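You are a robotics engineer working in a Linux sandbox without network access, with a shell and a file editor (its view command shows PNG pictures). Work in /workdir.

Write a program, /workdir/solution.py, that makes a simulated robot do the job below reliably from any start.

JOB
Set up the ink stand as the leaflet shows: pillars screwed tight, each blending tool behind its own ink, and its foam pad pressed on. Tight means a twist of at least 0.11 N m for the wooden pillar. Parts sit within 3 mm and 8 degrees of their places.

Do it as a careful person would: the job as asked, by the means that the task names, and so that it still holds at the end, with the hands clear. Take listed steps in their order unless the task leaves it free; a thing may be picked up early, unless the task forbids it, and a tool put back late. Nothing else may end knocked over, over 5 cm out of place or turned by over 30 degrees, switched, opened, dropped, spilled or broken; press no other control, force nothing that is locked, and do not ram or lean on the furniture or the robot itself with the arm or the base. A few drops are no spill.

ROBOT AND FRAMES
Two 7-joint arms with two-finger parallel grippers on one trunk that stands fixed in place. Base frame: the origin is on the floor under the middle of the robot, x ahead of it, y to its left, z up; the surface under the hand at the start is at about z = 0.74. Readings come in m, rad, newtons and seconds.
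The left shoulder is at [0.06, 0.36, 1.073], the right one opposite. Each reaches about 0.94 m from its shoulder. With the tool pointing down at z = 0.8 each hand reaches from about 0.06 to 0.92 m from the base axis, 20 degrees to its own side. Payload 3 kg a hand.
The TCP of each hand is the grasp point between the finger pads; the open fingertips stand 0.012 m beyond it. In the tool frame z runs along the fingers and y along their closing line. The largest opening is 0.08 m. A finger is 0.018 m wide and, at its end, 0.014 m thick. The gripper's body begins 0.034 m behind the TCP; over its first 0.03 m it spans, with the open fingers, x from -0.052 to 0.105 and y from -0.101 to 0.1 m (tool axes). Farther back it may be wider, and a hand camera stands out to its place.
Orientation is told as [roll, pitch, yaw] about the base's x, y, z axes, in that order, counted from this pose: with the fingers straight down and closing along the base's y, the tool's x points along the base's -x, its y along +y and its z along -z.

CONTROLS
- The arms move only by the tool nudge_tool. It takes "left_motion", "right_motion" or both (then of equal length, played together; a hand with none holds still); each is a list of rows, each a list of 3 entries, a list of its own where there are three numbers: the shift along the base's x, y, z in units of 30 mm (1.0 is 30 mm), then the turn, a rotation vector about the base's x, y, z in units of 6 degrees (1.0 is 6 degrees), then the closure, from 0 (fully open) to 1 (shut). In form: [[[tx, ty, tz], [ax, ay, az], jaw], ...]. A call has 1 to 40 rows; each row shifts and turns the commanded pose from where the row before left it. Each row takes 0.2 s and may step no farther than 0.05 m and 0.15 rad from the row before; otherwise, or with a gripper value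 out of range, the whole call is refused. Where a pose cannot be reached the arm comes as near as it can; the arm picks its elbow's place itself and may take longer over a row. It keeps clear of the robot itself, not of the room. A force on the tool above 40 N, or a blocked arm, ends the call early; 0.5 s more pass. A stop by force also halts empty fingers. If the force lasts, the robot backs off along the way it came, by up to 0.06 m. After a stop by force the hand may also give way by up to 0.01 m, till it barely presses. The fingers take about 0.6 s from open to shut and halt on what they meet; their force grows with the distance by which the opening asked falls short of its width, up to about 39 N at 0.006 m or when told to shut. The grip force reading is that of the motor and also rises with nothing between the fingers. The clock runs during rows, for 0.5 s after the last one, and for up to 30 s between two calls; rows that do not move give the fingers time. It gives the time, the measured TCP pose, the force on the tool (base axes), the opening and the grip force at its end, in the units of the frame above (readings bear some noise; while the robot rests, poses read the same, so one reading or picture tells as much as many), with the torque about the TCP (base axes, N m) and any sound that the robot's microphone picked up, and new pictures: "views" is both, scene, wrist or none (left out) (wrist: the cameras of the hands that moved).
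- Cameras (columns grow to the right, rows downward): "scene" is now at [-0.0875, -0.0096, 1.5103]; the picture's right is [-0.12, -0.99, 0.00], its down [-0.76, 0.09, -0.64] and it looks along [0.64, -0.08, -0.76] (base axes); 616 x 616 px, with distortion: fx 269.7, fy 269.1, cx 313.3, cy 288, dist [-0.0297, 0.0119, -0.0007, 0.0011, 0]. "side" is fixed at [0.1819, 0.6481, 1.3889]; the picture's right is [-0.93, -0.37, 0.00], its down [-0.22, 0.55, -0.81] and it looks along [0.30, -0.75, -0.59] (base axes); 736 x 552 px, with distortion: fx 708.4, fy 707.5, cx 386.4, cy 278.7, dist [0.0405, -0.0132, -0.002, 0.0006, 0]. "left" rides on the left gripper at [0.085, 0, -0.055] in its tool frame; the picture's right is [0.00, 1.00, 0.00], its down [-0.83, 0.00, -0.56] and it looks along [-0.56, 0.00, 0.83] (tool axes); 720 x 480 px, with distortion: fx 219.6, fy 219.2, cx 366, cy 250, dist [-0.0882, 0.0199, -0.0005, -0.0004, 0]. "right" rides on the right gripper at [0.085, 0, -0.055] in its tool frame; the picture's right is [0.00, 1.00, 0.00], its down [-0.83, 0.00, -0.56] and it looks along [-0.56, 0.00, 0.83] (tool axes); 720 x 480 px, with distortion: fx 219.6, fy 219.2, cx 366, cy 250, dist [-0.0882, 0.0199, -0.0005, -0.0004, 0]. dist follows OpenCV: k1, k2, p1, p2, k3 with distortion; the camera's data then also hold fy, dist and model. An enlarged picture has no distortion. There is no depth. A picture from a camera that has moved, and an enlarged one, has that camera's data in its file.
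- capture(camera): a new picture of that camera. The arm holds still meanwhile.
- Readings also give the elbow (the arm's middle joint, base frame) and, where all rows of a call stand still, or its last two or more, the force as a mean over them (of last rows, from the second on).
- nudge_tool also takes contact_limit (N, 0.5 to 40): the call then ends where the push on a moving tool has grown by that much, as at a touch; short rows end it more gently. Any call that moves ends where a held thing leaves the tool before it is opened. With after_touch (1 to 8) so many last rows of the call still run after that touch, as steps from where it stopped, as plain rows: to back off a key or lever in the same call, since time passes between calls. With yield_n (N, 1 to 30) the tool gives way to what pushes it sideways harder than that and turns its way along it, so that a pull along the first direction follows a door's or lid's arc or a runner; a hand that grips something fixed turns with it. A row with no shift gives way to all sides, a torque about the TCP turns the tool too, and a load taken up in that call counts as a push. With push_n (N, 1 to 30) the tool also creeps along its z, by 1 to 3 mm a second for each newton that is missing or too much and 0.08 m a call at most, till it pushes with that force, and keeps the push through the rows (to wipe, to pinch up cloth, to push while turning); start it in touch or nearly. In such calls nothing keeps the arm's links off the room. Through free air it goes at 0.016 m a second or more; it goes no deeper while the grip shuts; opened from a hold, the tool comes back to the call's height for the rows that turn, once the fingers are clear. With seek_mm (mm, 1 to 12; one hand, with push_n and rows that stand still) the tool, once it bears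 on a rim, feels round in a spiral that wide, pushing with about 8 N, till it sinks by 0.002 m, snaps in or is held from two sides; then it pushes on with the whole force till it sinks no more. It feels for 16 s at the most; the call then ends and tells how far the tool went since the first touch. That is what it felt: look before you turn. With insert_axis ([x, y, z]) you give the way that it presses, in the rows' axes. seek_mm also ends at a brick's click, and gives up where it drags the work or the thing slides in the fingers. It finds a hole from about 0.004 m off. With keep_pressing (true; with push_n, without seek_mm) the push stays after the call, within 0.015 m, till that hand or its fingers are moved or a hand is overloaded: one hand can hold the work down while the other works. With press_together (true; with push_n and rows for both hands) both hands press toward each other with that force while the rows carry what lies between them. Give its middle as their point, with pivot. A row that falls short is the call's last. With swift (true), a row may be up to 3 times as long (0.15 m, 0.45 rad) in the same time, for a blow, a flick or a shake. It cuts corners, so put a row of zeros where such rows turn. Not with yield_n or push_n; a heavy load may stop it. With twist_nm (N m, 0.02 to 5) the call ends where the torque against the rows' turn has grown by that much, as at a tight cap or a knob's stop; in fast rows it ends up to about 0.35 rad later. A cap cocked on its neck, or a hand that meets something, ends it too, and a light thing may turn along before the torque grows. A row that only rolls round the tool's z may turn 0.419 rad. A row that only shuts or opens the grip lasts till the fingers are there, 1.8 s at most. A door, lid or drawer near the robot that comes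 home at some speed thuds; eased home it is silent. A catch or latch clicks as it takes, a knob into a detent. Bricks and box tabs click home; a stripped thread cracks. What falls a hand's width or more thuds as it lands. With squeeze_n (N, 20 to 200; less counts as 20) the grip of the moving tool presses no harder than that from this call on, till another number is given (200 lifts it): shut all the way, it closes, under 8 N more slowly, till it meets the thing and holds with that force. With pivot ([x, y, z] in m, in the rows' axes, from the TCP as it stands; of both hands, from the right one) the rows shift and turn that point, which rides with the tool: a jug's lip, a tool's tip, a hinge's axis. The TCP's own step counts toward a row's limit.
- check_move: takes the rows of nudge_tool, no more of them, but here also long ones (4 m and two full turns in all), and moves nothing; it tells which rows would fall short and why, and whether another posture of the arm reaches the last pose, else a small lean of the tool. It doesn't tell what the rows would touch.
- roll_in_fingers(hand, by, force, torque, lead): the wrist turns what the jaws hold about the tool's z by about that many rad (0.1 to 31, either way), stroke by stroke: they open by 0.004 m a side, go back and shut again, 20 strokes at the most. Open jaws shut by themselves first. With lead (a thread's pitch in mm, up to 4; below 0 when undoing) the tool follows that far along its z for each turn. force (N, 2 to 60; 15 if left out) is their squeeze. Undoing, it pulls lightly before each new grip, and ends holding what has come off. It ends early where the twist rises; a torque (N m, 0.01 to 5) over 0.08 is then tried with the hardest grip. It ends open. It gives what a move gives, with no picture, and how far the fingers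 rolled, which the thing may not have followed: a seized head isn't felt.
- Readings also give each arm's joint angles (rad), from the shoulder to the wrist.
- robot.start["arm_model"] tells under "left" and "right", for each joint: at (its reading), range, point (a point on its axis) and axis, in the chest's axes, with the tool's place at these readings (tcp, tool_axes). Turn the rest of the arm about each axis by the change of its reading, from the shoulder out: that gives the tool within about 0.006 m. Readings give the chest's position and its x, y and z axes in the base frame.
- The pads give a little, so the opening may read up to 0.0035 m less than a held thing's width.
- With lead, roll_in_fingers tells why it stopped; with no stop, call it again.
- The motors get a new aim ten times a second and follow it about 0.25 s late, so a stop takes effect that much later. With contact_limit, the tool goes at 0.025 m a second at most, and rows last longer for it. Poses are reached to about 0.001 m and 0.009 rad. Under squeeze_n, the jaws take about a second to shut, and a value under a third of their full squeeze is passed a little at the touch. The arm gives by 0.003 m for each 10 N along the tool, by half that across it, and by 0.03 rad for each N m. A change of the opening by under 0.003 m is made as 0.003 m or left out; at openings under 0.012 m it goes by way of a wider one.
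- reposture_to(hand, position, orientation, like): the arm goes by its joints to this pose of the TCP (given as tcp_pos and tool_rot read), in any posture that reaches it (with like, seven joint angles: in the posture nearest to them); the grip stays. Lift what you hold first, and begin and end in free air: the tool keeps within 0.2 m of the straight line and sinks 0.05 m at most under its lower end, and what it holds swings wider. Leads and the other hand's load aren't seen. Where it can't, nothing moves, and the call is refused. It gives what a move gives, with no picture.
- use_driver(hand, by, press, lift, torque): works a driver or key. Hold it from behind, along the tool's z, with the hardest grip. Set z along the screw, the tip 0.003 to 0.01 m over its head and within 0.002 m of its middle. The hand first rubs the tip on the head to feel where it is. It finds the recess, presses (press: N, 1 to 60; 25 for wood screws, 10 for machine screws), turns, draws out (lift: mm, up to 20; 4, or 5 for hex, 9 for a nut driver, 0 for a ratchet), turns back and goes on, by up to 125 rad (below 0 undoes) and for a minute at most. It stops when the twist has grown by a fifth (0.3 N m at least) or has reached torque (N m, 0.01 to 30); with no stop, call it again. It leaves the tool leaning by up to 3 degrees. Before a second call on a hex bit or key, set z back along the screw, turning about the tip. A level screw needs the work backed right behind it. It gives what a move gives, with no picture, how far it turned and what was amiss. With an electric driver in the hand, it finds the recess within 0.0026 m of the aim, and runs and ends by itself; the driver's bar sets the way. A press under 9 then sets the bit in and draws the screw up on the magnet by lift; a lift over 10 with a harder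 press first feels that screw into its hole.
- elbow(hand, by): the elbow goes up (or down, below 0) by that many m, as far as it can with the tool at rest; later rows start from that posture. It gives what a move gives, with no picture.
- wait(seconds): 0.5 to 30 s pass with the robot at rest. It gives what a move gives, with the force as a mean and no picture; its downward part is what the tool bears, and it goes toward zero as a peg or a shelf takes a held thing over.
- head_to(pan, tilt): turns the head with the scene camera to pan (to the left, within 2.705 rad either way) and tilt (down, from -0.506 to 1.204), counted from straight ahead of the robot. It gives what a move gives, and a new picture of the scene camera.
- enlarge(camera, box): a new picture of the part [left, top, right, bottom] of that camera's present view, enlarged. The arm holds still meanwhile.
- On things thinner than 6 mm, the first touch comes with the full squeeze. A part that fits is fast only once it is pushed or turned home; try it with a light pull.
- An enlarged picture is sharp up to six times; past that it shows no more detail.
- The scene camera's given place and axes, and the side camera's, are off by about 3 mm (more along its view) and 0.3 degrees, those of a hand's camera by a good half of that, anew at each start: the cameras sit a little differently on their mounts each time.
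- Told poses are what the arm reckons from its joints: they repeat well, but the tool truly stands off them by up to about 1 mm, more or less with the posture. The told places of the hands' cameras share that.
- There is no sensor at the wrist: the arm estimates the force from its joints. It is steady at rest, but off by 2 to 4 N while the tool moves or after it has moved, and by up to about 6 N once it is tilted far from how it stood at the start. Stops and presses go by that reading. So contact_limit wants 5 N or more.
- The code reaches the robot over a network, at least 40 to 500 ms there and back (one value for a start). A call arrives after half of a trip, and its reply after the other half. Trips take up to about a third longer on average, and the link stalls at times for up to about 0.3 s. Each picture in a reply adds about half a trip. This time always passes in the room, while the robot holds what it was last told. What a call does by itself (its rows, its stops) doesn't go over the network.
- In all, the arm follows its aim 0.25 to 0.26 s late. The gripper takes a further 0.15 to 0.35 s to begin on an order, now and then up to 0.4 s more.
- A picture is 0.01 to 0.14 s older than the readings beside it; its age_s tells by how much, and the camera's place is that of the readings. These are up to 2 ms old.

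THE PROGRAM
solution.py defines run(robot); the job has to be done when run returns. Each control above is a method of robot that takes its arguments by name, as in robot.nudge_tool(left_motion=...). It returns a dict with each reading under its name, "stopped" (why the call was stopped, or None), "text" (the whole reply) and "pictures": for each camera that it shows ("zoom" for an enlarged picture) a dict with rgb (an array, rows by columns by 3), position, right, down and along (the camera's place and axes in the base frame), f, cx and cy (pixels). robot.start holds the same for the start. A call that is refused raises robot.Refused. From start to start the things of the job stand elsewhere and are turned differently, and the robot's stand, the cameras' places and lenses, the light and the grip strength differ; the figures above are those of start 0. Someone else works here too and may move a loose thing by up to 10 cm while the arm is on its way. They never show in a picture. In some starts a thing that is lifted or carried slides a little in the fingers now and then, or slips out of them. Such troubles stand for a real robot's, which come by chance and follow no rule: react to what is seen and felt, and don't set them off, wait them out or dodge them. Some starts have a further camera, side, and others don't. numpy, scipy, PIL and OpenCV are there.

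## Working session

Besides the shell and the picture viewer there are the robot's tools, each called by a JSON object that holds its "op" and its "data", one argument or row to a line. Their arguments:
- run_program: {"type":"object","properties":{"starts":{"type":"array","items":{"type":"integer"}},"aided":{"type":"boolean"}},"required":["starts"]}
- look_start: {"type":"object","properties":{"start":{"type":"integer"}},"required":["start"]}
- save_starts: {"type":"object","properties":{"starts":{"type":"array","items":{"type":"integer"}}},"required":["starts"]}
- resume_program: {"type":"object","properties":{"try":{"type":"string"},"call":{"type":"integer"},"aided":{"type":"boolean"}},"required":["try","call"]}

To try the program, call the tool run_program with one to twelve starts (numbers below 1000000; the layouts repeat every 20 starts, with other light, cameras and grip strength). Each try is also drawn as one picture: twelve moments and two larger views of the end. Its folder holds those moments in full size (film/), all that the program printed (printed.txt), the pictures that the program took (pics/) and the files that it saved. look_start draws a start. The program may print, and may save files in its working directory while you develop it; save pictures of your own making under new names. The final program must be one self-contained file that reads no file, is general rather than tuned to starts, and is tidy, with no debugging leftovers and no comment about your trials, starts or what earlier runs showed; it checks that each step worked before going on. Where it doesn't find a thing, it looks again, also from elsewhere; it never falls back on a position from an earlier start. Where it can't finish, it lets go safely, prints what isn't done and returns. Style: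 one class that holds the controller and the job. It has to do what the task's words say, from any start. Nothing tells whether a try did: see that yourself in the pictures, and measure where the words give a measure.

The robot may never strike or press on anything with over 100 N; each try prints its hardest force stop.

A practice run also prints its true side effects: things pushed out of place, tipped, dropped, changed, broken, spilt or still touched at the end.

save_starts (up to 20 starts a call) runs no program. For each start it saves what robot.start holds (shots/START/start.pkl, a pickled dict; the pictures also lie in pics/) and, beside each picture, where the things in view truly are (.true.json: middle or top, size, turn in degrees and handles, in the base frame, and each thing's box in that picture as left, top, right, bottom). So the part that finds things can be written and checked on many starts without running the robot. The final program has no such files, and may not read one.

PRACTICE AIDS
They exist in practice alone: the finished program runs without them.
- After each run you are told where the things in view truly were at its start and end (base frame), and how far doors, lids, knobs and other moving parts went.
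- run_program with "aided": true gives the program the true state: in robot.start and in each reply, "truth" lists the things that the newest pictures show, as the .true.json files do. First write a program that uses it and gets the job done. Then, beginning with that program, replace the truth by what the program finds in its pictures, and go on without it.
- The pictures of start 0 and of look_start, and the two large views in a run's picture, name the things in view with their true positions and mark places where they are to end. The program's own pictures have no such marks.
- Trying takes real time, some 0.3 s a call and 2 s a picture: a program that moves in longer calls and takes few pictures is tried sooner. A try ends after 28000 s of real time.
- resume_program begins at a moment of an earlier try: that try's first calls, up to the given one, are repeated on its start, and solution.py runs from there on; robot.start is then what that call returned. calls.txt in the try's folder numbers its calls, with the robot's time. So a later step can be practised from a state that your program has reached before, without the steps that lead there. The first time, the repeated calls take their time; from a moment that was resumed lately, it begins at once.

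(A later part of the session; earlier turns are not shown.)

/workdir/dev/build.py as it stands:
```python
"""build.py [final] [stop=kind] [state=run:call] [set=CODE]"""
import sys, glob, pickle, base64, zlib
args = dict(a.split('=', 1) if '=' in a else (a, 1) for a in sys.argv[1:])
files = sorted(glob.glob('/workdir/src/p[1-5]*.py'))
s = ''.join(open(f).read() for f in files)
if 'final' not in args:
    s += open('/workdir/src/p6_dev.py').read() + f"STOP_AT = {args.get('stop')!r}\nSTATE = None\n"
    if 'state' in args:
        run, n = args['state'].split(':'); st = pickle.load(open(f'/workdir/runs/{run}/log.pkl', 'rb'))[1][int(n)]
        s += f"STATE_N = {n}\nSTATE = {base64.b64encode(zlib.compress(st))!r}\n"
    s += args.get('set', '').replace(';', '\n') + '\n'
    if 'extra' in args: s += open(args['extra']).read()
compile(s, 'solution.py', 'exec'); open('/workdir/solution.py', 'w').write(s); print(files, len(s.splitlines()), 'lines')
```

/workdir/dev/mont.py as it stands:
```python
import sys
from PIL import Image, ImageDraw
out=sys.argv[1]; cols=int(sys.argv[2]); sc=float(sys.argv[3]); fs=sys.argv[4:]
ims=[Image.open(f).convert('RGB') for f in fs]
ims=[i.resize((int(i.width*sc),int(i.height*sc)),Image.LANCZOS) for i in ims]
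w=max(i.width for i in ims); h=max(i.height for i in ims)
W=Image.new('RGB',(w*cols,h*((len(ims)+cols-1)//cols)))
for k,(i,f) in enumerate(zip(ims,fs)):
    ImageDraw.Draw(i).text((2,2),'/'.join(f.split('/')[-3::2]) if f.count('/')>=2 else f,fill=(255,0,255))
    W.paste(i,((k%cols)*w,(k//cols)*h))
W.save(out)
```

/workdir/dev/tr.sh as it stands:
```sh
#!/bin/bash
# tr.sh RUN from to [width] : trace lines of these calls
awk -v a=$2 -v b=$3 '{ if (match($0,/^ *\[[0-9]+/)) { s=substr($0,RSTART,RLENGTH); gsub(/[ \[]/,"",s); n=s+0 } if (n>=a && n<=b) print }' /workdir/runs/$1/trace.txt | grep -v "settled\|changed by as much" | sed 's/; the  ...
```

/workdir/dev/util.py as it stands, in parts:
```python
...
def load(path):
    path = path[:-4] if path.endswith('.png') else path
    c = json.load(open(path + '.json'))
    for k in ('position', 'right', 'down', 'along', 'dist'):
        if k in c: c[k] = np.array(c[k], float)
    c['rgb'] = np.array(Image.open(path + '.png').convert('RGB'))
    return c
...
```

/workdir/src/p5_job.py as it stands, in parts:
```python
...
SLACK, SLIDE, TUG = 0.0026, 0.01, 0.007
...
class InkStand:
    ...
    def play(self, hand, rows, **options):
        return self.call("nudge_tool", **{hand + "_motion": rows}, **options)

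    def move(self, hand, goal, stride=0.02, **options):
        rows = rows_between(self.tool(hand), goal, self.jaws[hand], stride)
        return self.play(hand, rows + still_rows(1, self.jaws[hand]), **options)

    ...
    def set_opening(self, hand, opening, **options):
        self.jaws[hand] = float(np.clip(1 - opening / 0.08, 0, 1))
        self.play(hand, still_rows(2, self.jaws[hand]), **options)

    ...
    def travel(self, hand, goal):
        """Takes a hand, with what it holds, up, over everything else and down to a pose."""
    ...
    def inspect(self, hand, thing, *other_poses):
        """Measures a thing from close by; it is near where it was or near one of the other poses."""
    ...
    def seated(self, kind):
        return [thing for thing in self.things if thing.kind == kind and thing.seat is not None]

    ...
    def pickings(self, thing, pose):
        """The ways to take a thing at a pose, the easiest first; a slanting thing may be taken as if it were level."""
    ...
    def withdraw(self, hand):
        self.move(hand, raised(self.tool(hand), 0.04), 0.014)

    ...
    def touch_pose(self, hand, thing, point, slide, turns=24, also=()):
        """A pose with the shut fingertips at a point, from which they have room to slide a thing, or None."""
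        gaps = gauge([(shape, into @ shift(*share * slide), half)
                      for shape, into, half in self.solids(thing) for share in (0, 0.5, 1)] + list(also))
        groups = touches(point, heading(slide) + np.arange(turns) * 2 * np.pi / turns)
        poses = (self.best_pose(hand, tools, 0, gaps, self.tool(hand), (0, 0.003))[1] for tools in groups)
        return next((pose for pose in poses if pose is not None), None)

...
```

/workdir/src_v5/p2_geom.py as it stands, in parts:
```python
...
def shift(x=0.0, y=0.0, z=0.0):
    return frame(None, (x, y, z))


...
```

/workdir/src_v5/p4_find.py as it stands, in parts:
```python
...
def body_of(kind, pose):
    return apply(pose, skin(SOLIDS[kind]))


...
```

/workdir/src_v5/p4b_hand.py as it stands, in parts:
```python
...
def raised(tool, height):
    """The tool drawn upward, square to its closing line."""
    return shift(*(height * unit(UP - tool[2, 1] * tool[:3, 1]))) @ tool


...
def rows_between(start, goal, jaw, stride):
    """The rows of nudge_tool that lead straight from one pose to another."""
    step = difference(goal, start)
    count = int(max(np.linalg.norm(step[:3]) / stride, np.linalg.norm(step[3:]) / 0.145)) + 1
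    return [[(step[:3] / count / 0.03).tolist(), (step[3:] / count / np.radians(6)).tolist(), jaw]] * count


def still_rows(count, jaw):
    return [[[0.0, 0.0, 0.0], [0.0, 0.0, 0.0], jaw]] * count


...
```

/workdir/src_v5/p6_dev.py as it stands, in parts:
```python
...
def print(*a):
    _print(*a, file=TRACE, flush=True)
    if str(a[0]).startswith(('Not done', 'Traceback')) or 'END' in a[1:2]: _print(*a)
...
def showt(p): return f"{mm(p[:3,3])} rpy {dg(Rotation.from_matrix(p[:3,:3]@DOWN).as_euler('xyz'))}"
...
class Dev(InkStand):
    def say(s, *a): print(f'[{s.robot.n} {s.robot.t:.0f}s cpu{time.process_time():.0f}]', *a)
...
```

```bash
cd /workdir; bash dev/tr.sh 041_start75 0 2000 170
```

```text
[743 1423s] LOOSE [0.93 0.69] {'z': (0.824 0.0212)}
[744 1423s] inspect pad 0.95 23 [454.6 106.3 862.1] tilt 0.0 yaw -0.0 | brown err [-0.4 0.3 -0.9] t0
[747 1428s] idle [1.5 1.8 0.7]
  [748] pushed [0.4543 0.1057 0.8805] [2.2 0.8 3.5] [1.98 0.94 2.93]
[751 1433s] inspect pad 0.95 23 [454.9 106.2 862.0] tilt 0.0 yaw 0.0 | brown err [-0.1 0.2 -1.0] t0
[763 1448s] HOLDS [0.68 0.92] {'z': (0.831 0.0209)}
[763 1448s] END attached at 3
[764 1448s] inspect pad 0.96 23 [454.7 106.8 862.1] tilt 0.0 yaw 0.0 | brown err [-0.3 -0.2 -0.9] t0
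[767 1453s] idle [0.5 0.0 0.0]
  [768] pushed [0.4556 0.1068 0.8803] [-0.4 1.6 6.8] [-0.58 1.62 6.49]
  [769] pushed [0.4588 0.1065 0.8805] [-3.6 1.9 6.8] [-3.8 1.95 6.76]
[772 1460s] inspect pad 0.95 23 [456.6 106.1 862.1] tilt 0.0 yaw -0.0 | brown err [-0.4 0.1 -0.9] t0
[783 1475s] HOLDS [0.6  0.98] {'z': (0.831 0.0214)}
[783 1475s] END after drag 7 (0.004 0 0) True
[784 1475s] inspect pad 0.76 23 [458.7 104.9 862.1] tilt 0.0 yaw -0.0 | brown err [0.7 -0.1 -0.9] t0
[787 1480s] idle [0.9 -0.1 0.7]
  [788] pushed [0.4589 0.1045 0.8805] [0.1 1.0 6.3] [0.0 1.1 6.49]
  [789] pushed [0.4593 0.1085 0.8806] [0.2 -5.4 7.1] [0.49 -5.47 6.97]
[792 1488s] inspect pad 0.96 23 [458.5 107.7 862.1] tilt 0.0 yaw -0.0 | brown err [0.5 -0.3 -0.9] t0
[803 1502s] LOOSE [0.68 0.66] {'z': (0.83 0.0211)}
[803 1502s] END after drag 7 (0 0.006 0) False
[803 1502s] ADVANCE pad
[803 1502s] plan pad 4 right cost 6.8 final True open 0.042 pick [423.5 210.8 765.2] rpy [0.0 20.0 165.0] place [454.0 -68.0 873.9] rpy [0.0 20.0 135.0]
[812 1520s] inspect pad 0.92 45 [423.5 210.3 754.9] tilt 0.0 yaw -0.0 | yellow err [-0.5 -0.7 -0.1] t0
[812 1520s] plan pad 4 right cost 5.7 final True open 0.042 pick [423.1 210.4 765.2] rpy [0.0 20.0 165.0] place [454.0 -68.0 873.9] rpy [0.0 20.0 135.0]
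[820 1534s] held pad [0.89 0.89] open 0.0211 change [0.1 0.1 -0.2] [0.1 -0.0 0.1] | yellow err [-0.5 -0.6 0.3] t0
[820 1534s] seat shift [1.1 -0.3 -0.0 -0.0 0.0 -0.0] q 0.92
[825 1540s] release at [455.5 -68.8 863.2] tilt 0.1 yaw -30.0 [-0.3 -1.2 -0.9] [0.737 0.188 -0.044 2.41 -0.628 0.609 -1.124]
[828 1543s] inspect pad 0.96 46 [455.2 -68.5 861.8] tilt 0.0 yaw 0.0 | yellow err [-0.8 -0.5 -1.2] t0
[828 1543s] IN PLACE pad [-0.2 -0.0 -0.6] 0.0
[833 1551s] idle [-0.1 0.5 0.0]
  [834] pushed [0.4549 -0.0685 0.8794] [-0.9 0.0 2.8] [-0.76 0.01 2.72]
[837 1556s] inspect pad 0.96 46 [455.4 -68.2 861.9] tilt 0.0 yaw 0.0 | yellow err [-0.6 -0.2 -1.1] t0
[847 1569s] LOOSE [0.85 0.51] {'z': (0.824 0.0211)}
[848 1569s] inspect pad 0.94 46 [454.3 -67.8 861.9] tilt 0.0 yaw 0.0 | yellow err [-0.7 -0.8 -1.1] t0
[851 1574s] idle [0.5 -0.5 -1.6]
  [852] pushed [0.4549 -0.0673 0.8795] [-1.8 -2.3 7.9] [-0.62 -2.02 5.63]
[855 1580s] inspect pad 0.95 47 [454.4 -67.6 861.9] tilt 0.0 yaw 0.0 | yellow err [-0.6 -0.6 -1.1] t0
[868 1596s] LOOSE [0.51 0.48] {'z': (0.83 0.0211)}
[869 1596s] inspect pad 0.94 46 [454.4 -67.8 861.9] tilt 0.0 yaw 0.0 | yellow err [-1.6 -0.8 -1.1] t0
[872 1601s] idle [-0.7 -0.5 -0.2]
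  [873] pushed [0.4554 -0.0677 0.8794] [-3.1 -2.7 8.2] [-2.97 -2.7 8.11]
[876 1606s] inspect pad 0.94 47 [455.1 -67.5 861.9] tilt 0.0 yaw 0.0 | yellow err [-0.9 -0.5 -1.1] t0
[885 1618s] HOLDS [0.41 0.88] {'z': (0.832 0.0211)}
[885 1618s] END attached at 9
[885 1618s] END []
[886 1618s] END true errors {'rail': [2.2] 'cube': [1.9 1.8 1.8 1.9 1.0] 'tool': [3.1 1.9 2.3 3.1 2.8] 'pad': [3.8 1.0 1.6 4.4 1.6]}
```

```bash
cd /workdir; ls runs/041_start75/pics/*zoom.png | xargs -n1 basename | tr '\n' ' '; grep -n enlarge runs/041_start75/calls.txt | tail -24 | cut -d: -f2 | cut -d' ' -f1 | tr '\n' ' '
```

```text
786_zoom.png 791_zoom.png 796_zoom.png 803_zoom.png 811_zoom.png 816_zoom.png 825_zoom.png 832_zoom.png 837_zoom.png 845_zoom.png 852_zoom.png 865_zoom.png 873_zoom.png 882_zoom.png 891_zoom.png 897_zoom.png 902_zoom.png 909_zoom.png 918_zoom.png 923_zoom.png 930_zoom.png 935_zoom.png 720 726 734 739 744 751 759 764 772 779 784 792 799 812 820 828 837 843 848 855 864 869 876 881 
```

```bash
cd /workdir/runs/041_start75/pics; python ../../../dev/mont.py /tmp/m.png 3 0.55 791_zoom.png 811_zoom.png 837_zoom.png 852_zoom.png 897_zoom.png 918_zoom.png 882_zoom.png 930_zoom.png 935_zoom.png
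```

```text
(no output)
```

View /tmp/m.png

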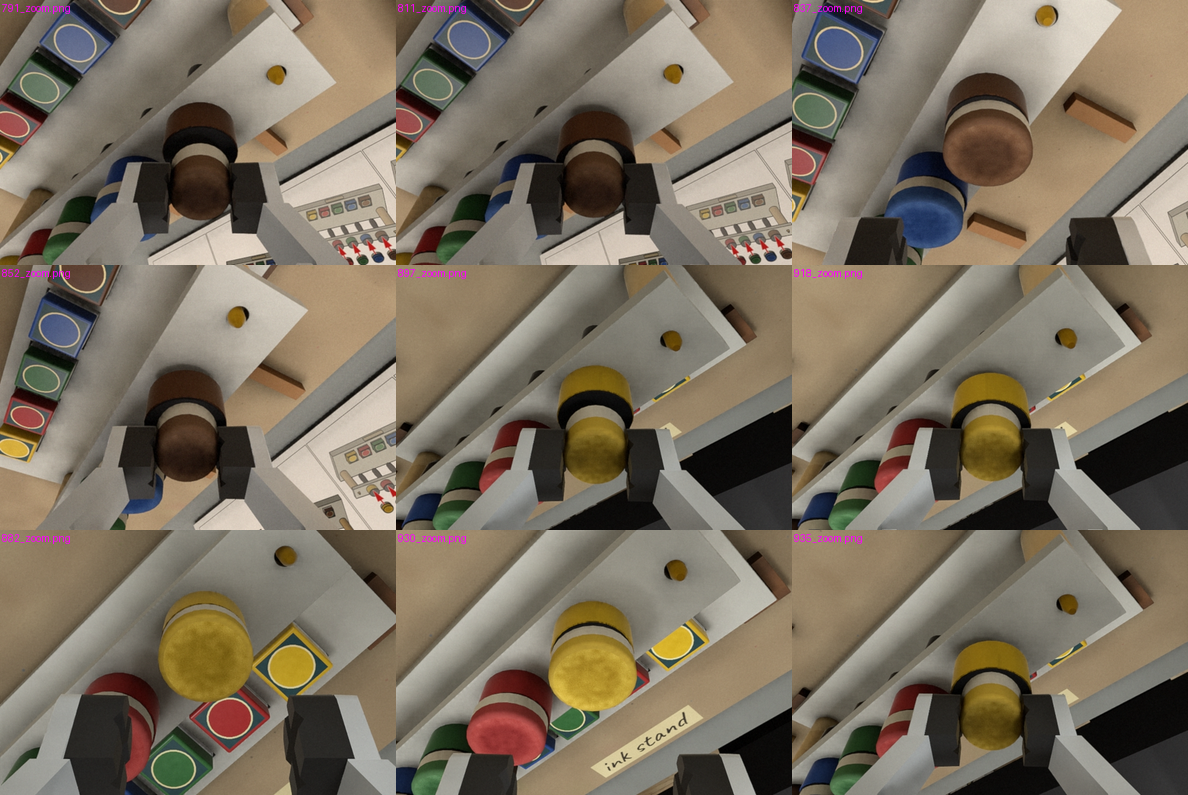

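```bash
cd /workdir; cat > dev/x_att2.py <<'E'
def tug(s, hand, pad, off=0.0, opening=0):
    way = next(w for w in s.pickings(pad, pad.pose) if w.hand == hand); pick = way.pick @ shift(y=off)
    s.jaws[hand] = 1 - way.opening / 0.08; s.travel(hand, raised(pick, 0.02)); s.move(hand, pick); s.move(hand, pick)
    s.set_opening(hand, opening, squeeze_n=20); f0 = s.readings[hand + '_contact_force']
    s.move(hand, shift(z=TUG) @ pick); s.robot.capture(camera=hand); T = s.robot.truth; n = s.order[pad.seat]
    res = T[n + ' blending tool']['centre'][2] > .827
    s.say('tug', n, T[n + ' blending tool']['centre'], T[n + ' blending tool']['tilt'], T[n + ' foam pad']['centre'], f0, s.readings[hand + '_contact_force'], showt(pick))
    s.move(hand, shift(z=0.0005) @ pick); s.set_opening(hand, way.opening); s.withdraw(hand); s.inspect(hand, pad)
    return 'HOLDS' if res else 'LOOSE'
def soft_press(s, hand, pad, force, slide=None, off=(0, 0, 0)):
    top = np.r_[pad.pose[:2, 3], body_of('pad', pad.pose)[:, 2].max() + 0.001] + off
    pose = s.touch_pose(hand, pad, top, np.zeros(3))
    s.set_opening(hand, 0, squeeze_n=200); s.travel(hand, shift(z=0.008) @ pose); s.move(hand, shift(z=.002) @ pose)
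    s.play(hand, still_rows(10, 1.0), push_n=force)
    if slide is not None: s.play(hand, rows_between(np.eye(4), shift(*slide), 1.0, 0.002) + still_rows(3, 1.0), push_n=force)
    s.withdraw(hand); s.set_opening(hand, .042); s.inspect(hand, pad)
def exp(s):
    P = {s.order[t.seat]: t for t in s.seated('pad')}; h = 'left'
    soft_press(s, h, P['brown'], 8); s.say('END brown after 8 N', tug(s, h, P['brown']))
    for name, force, slide in (('brown', 27, None), ('brown', 19, (.004, 0, 0)), ('brown', 27, (-.005, 0, 0)), ('blue', 19, None), ('blue', 27, (0, .004, 0))):
        soft_press(s, h, P[name], force, slide); s.say('END', name, force, slide, tug(s, h, P[name]))
    for off in (0, .002, -.003): s.say('END green off', off, tug(s, h, P['green'], off))
Dev.run = exp
E
python dev/build.py state=040_start75:734 extra=dev/x_att2.py
```

```text
['/workdir/src/p1_head.py', '/workdir/src/p2_geom.py', '/workdir/src/p3_vision.py', '/workdir/src/p4_find.py', '/workdir/src/p4b_hand.py', '/workdir/src/p5_job.py'] 1882 lines
```

{"op": "resume_program", "data": {
  "try": "040_start75",
  "call": 734,
  "aided": true
}}

```text
start 75: the program ran to its end; ended at 1597 s after 142 calls; force stops 0; side effects: none; picture: runs/042_start75/film.png
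truly, at the start (base frame, m): five hole rail middle [0.555, 0.02, 0.764], turned -90.0 degrees; brown ink cube middle [0.462, -0.348, 0.76], turned 34.0 degrees; brown blending tool middle [0.49, 0.275, 0.793], turned -90.0 degrees; brown foam pad middle [0.405, 0.29, 0.755], turned -90.0 degrees; blue ink cube middle [0.3, -0.328, 0.76], turned -169.0 degrees; blue blending tool middle [0.55, 0.25, 0.793], turned -90.0 degrees; blue foam pad middle [0.344, 0.313, 0.755], turned -9.0 degrees; green ink cube middle [0.498, -0.182, 0.76], turned -22.0 degrees; green blending tool middle [0.55, 0.3, 0.793], turned -90.0 degrees; green foam pad middle [0.405, 0.35, 0.755], turned -90.0 degrees; red ink cube middle [0.315, -0.102, 0.76], turned -131.0 degrees; red blending tool middle [0.49, 0.325, 0.793], turned -90.0 degrees; red foam pad middle [0.335, 0.26, 0.755], turned -90.0 degrees; yellow ink cube middle [0.41, -0.33, 0.76], turned 94.0 degrees; yellow blending tool middle [0.55, 0.35, 0.793], turned -90.0 degrees; yellow foam pad middle [0.424, 0.211, 0.755], turned 127.0 degrees
truly, at the end (base frame, m): five hole rail middle [0.455, 0.019, 0.838], turned -90.0 degrees; brown ink cube middle [0.394, 0.107, 0.771], turned -90.0 degrees; brown blending tool middle [0.455, 0.107, 0.824], turned -90.0 degrees; brown foam pad middle [0.456, 0.105, 0.863], turned -136.0 degrees; blue ink cube middle [0.394, 0.064, 0.771], turned -92.0 degrees; blue blending tool middle [0.455, 0.064, 0.824], turned -90.0 degrees; blue foam pad middle [0.454, 0.063, 0.863], turned -9.0 degrees; green ink cube middle [0.394, 0.019, 0.771], turned -90.0 degrees; green blending tool middle [0.455, 0.018, 0.824], turned -86.0 degrees; green foam pad middle [0.455, 0.019, 0.863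], turned -87.0 degrees; red ink cube middle [0.394, -0.025, 0.771], turned 90.0 degrees; red blending tool middle [0.456, -0.024, 0.824], turned -90.0 degrees; red foam pad middle [0.456, -0.024, 0.863], turned -75.0 degrees; yellow ink cube middle [0.393, -0.069, 0.771], turned -90.0 degrees; yellow blending tool middle [0.456, -0.07, 0.824], turned -90.0 degrees; yellow foam pad middle [0.424, 0.211, 0.755], turned 127.0 degrees
[770 1458s cpu4] END brown 27 None HOLDS
[788 1484s cpu6] END brown 19 (0.004, 0, 0) LOOSE
[806 1508s cpu8] END brown 27 (-0.005, 0, 0) HOLDS
[825 1533s cpu10] END blue 19 None HOLDS
[843 1558s cpu12] END blue 27 (0, 0.004, 0) HOLDS
[875 1596s cpu16] END ['pad']
[876 1596s cpu16] END true errors {'rail': [1.0], 'cube': [1.9, 1.8, 1.9, 1.9, 1.1], 'tool': [1.2, 1.0, 1.9, 1.9, 2.5], 'pad': [3.3, 1.0, 1.2, 1.9, 300.8]}
```

```bash
cd /workdir; bash dev/tr.sh 042_start75 0 2000 170
```

```text
  [738] pushed [0.4552 0.1079 0.8804] [-0.7 2.9 9.1] [-0.26 3.03 7.64]
[741 1421s] inspect pad 0.96 24 [455.9 106.7 862.0] tilt 0.0 yaw 0.0 | brown err [-0.1 -0.3 -1.0] t0
[747 1429s] tug brown [0.456 0.108 0.824] 0 [0.456 0.107 0.869] [1.7 1.5 -0.2] [1.3 0.5 -1.9] [455.9 106.7 871.1] rpy [0.0 0.0 -45.0]
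[751 1433s] inspect pad 0.96 23 [455.8 106.7 862.1] tilt 0.0 yaw 0.0 | brown err [-0.2 -0.3 -0.9] t0
[751 1433s] END brown after 8 N LOOSE
  [755] pushed [0.457 0.1059 0.88] [-3.0 3.3 26.8] [-3.67 4.2 23.88]
[758 1444s] inspect pad 0.96 23 [456.4 106.1 862.0] tilt 0.0 yaw 0.0 | brown err [-0.6 0.1 -1.0] t0
[766 1454s] tug brown [0.455 0.108 0.83] 0 [0.456 0.107 0.869] [0.4 1.0 -0.2] [2.4 1.1 -1.8] [456.4 106.1 871.1] rpy [0.0 0.0 -60.0]
[770 1458s] inspect pad 0.96 24 [456.6 106.2 862.1] tilt 0.0 yaw 0.0 | brown err [-0.4 0.2 -0.9] t0
[770 1458s] END brown 27 None HOLDS
  [774] pushed [0.457 0.1058 0.8802] [-1.6 1.4 18.4] [-2.66 1.62 17.36]
  [775] pushed [0.459 0.1054 0.8805] [-8.4 3.8 18.3] [-8.86 4.0 19.5]
[778 1471s] inspect pad 0.96 24 [457.1 105.9 862.1] tilt 0.0 yaw 0.0 | brown err [0.1 -0.1 -0.9] t0
[784 1479s] tug brown [0.457 0.107 0.824] 0 [0.458 0.106 0.869] [-0.2 1.1 -0.1] [1.6 1.5 -1.6] [457.1 105.9 871.1] rpy [0.0 0.0 -60.0]
[788 1484s] inspect pad 0.96 22 [457.9 104.7 862.1] tilt 0.0 yaw -0.0 | brown err [-0.1 -0.3 -0.9] t0
[788 1484s] END brown 19 (0.004 0 0) LOOSE
  [792] pushed [0.4592 0.1043 0.88] [-3.7 3.4 26.1] [-3.6 4.58 23.83]
  [793] pushed [0.4574 0.1046 0.8801] [4.9 2.8 27.8] [5.29 2.78 27.05]
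[796 1496s] inspect pad 0.96 23 [455.5 104.6 862.1] tilt 0.0 yaw -0.0 | brown err [-0.5 -0.4 -0.9] t0
[802 1504s] tug brown [0.454 0.107 0.831] 0 [0.455 0.105 0.87] [1.5 0.6 0.9] [0.2 0.4 0.2] [455.5 104.6 871.1] rpy [0.0 0.0 -60.0]
[806 1508s] inspect pad 0.96 24 [456.2 105.0 862.1] tilt 0.0 yaw -0.0 | brown err [0.2 0.0 -0.9] t0
[806 1508s] END brown 27 (-0.005 0 0) HOLDS
  [812] pushed [0.4556 0.0637 0.8801] [-1.6 4.0 19.1] [-2.22 4.12 17.8]
[815 1521s] inspect pad 0.96 220 [454.6 61.8 862.2] tilt 0.0 yaw -0.0 | blue err [-0.4 -0.2 -0.8] t0
[821 1529s] tug blue [0.455 0.063 0.832] 0 [0.454 0.063 0.871] [1.5 1.4 0.3] [1.0 1.1 0.7] [454.6 61.8 871.2] rpy [0.0 0.0 -60.0]
[825 1533s] inspect pad 0.95 220 [454.3 62.5 862.2] tilt 0.0 yaw -0.0 | blue err [0.3 -0.5 -0.8] t0
[825 1533s] END blue 19 None HOLDS
  [829] pushed [0.456 0.0612 0.8802] [-2.9 4.0 27.0] [-2.77 3.94 23.85]
  [830] pushed [0.4562 0.062 0.8802] [-0.3 -3.5 27.2] [-0.4 -3.86 26.93]
[833 1545s] inspect pad 0.94 220 [454.7 63.5 862.2] tilt 0.0 yaw -0.0 | blue err [-0.3 -0.5 -0.8] t0
[839 1554s] tug blue [0.456 0.064 0.831] 1 [0.455 0.064 0.87] [2.2 0.8 0.3] [1.9 1.2 -0.9] [454.7 63.5 871.2] rpy [0.0 0.0 -60.0]
[843 1558s] inspect pad 0.96 220 [454.4 63.7 862.2] tilt 0.0 yaw -0.0 | blue err [-0.6 -0.3 -0.8] t0
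[843 1558s] END blue 27 (0 0.004 0) HOLDS
[851 1568s] tug green [0.455 0.019 0.83] 0 [0.455 0.02 0.869] [1.9 0.8 1.0] [1.1 0.0 0.4] [454.4 20.0 871.1] rpy [0.0 0.0 -60.0]
[855 1572s] inspect pad 0.96 124 [454.7 19.5 862.2] tilt 0.0 yaw -0.0 | green err [-0.3 -0.5 -0.8] t0
[855 1572s] END green off 0 HOLDS
[861 1580s] tug green [0.457 0.02 0.824] 0 [0.457 0.02 0.869] [-0.8 -0.1 -0.1] [0.3 0.9 0.4] [456.4 20.5 871.2] rpy [0.0 0.0 -60.0]
[865 1584s] inspect pad 0.96 124 [457.2 19.0 862.2] tilt 0.0 yaw -0.0 | green err [0.2 -0.0 -0.8] t0
[865 1584s] END green off 0.002 LOOSE
[871 1592s] tug green [0.455 0.018 0.824] 0 [0.454 0.018 0.869] [1.7 0.1 1.4] [1.5 0.4 0.3] [454.6 17.5 871.2] rpy [0.0 0.0 -60.0]
[875 1596s] inspect pad 0.96 124 [455.3 18.5 862.2] tilt 0.0 yaw -0.0 | green err [0.3 -0.5 -0.8] t0
[875 1596s] END green off -0.003 LOOSE
[875 1596s] END ['pad']
[876 1596s] END true errors {'rail': [1.0] 'cube': [1.9 1.8 1.9 1.9 1.1] 'tool': [1.2 1.0 1.9 1.9 2.5] 'pad': [3.3 1.0 1.2 1.9 300.8]}
```

```bash
cd /workdir
cd runs/041_start75/pics; python ../../../dev/mont.py /tmp/m.png 3 0.55 816_zoom.png 825_zoom.png 832_zoom.png 837_zoom.png 845_zoom.png 852_zoom.png; cd /workdir; python - <<'E'
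import pickle
log,_=pickle.load(open('runs/041_start75/log.pkl','rb'))
for n in sorted(log):
    T=log[n]['truth']
    print(n, [ (T[k]['centre'],T[k]['yaw'],T[k]['tilt']) for k in ('five hole rail','brown blending tool','brown foam pad') if k in T] if n<810 else [ (T[k]['centre'],T[k]['yaw'],T[k]['tilt']) for k in ('five hole rail','yellow blending tool','yellow foam pad') if k in T])
E
```

```text
739 [([0.456, 0.02, 0.838], -90.0, 0), ([0.455, 0.107, 0.824], -91.0, 0), ([0.456, 0.106, 0.87], -136.0, 0)]
744 [([0.456, 0.02, 0.838], -90.0, 0), ([0.455, 0.107, 0.824], -91.0, 0), ([0.455, 0.106, 0.863], -136.0, 0)]
751 [([0.456, 0.02, 0.838], -90.0, 0), ([0.455, 0.107, 0.824], -90.0, 0), ([0.455, 0.106, 0.863], -136.0, 0)]
759 [([0.456, 0.02, 0.838], -90.0, 0), ([0.455, 0.108, 0.831], -91.0, 0), ([0.455, 0.107, 0.87], -136.0, 0)]
764 [([0.456, 0.02, 0.838], -90.0, 0), ([0.455, 0.108, 0.824], -91.0, 0), ([0.455, 0.107, 0.863], -136.0, 0)]
772 [([0.456, 0.02, 0.838], -90.0, 0), ([0.457, 0.107, 0.824], -91.0, 0), ([0.457, 0.106, 0.863], -136.0, 0)]
779 [([0.456, 0.02, 0.838], -90.0, 0), ([0.457, 0.107, 0.831], -97.0, 1), ([0.457, 0.105, 0.87], -142.0, 1)]
784 [([0.456, 0.02, 0.838], -90.0, 0), ([0.457, 0.107, 0.824], -97.0, 0), ([0.458, 0.105, 0.863], -142.0, 0)]
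792 [([0.456, 0.021, 0.838], -90.0, 0), ([0.457, 0.109, 0.824], -98.0, 0), ([0.458, 0.108, 0.863], -143.0, 0)]
799 [([0.456, 0.021, 0.838], -90.0, 0), ([0.457, 0.109, 0.83], -97.0, 0), ([0.458, 0.108, 0.869], -142.0, 0)]
812 [([0.456, 0.021, 0.838], -90.0, 0), ([0.456, -0.068, 0.824], -90.0, 0), ([0.424, 0.211, 0.755], 127.0, 0)]
820 [([0.456, 0.021, 0.838], -90.0, 0), ([0.456, -0.068, 0.824], -90.0, 0), ([0.455, -0.067, 0.888], 97.0, 0)]
828 [([0.456, 0.021, 0.838], -90.0, 0), ([0.456, -0.068, 0.824], -90.0, 0), ([0.456, -0.068, 0.863], 97.0, 0)]
837 [([0.456, 0.021, 0.838], -90.0, 0), ([0.457, -0.068, 0.824], -90.0, 0), ([0.456, -0.068, 0.863], 97.0, 0)]
843 [([0.456, 0.021, 0.838], -90.0, 0), ([0.456, -0.068, 0.824], -90.0, 0), ([0.456, -0.068, 0.87], 97.0, 1)]
848 [([0.456, 0.021, 0.838], -90.0, 0), ([0.456, -0.068, 0.824], -90.0, 0), ([0.455, -0.067, 0.863], 96.0, 0)]
855 [([0.456, 0.021, 0.838], -90.0, 0), ([0.457, -0.068, 0.824], -90.0, 0), ([0.455, -0.067, 0.863], 96.0, 0)]
864 [([0.456, 0.021, 0.838], -90.0, 0), ([0.456, -0.068, 0.83], -90.0, 0), ([0.455, -0.067, 0.869], 96.0, 0)]
869 [([0.456, 0.021, 0.838], -90.0, 0), ([0.457, -0.068, 0.824], -91.0, 0), ([0.456, -0.067, 0.863], 96.0, 0)]
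876 [([0.456, 0.021, 0.838], -90.0, 0), ([0.457, -0.068, 0.824], -90.0, 0), ([0.456, -0.067, 0.863], 96.0, 0)]
881 [([0.456, 0.021, 0.838], -90.0, 0), ([0.457, -0.068, 0.832], -90.0, 0), ([0.456, -0.067, 0.871], 96.0, 0)]
```

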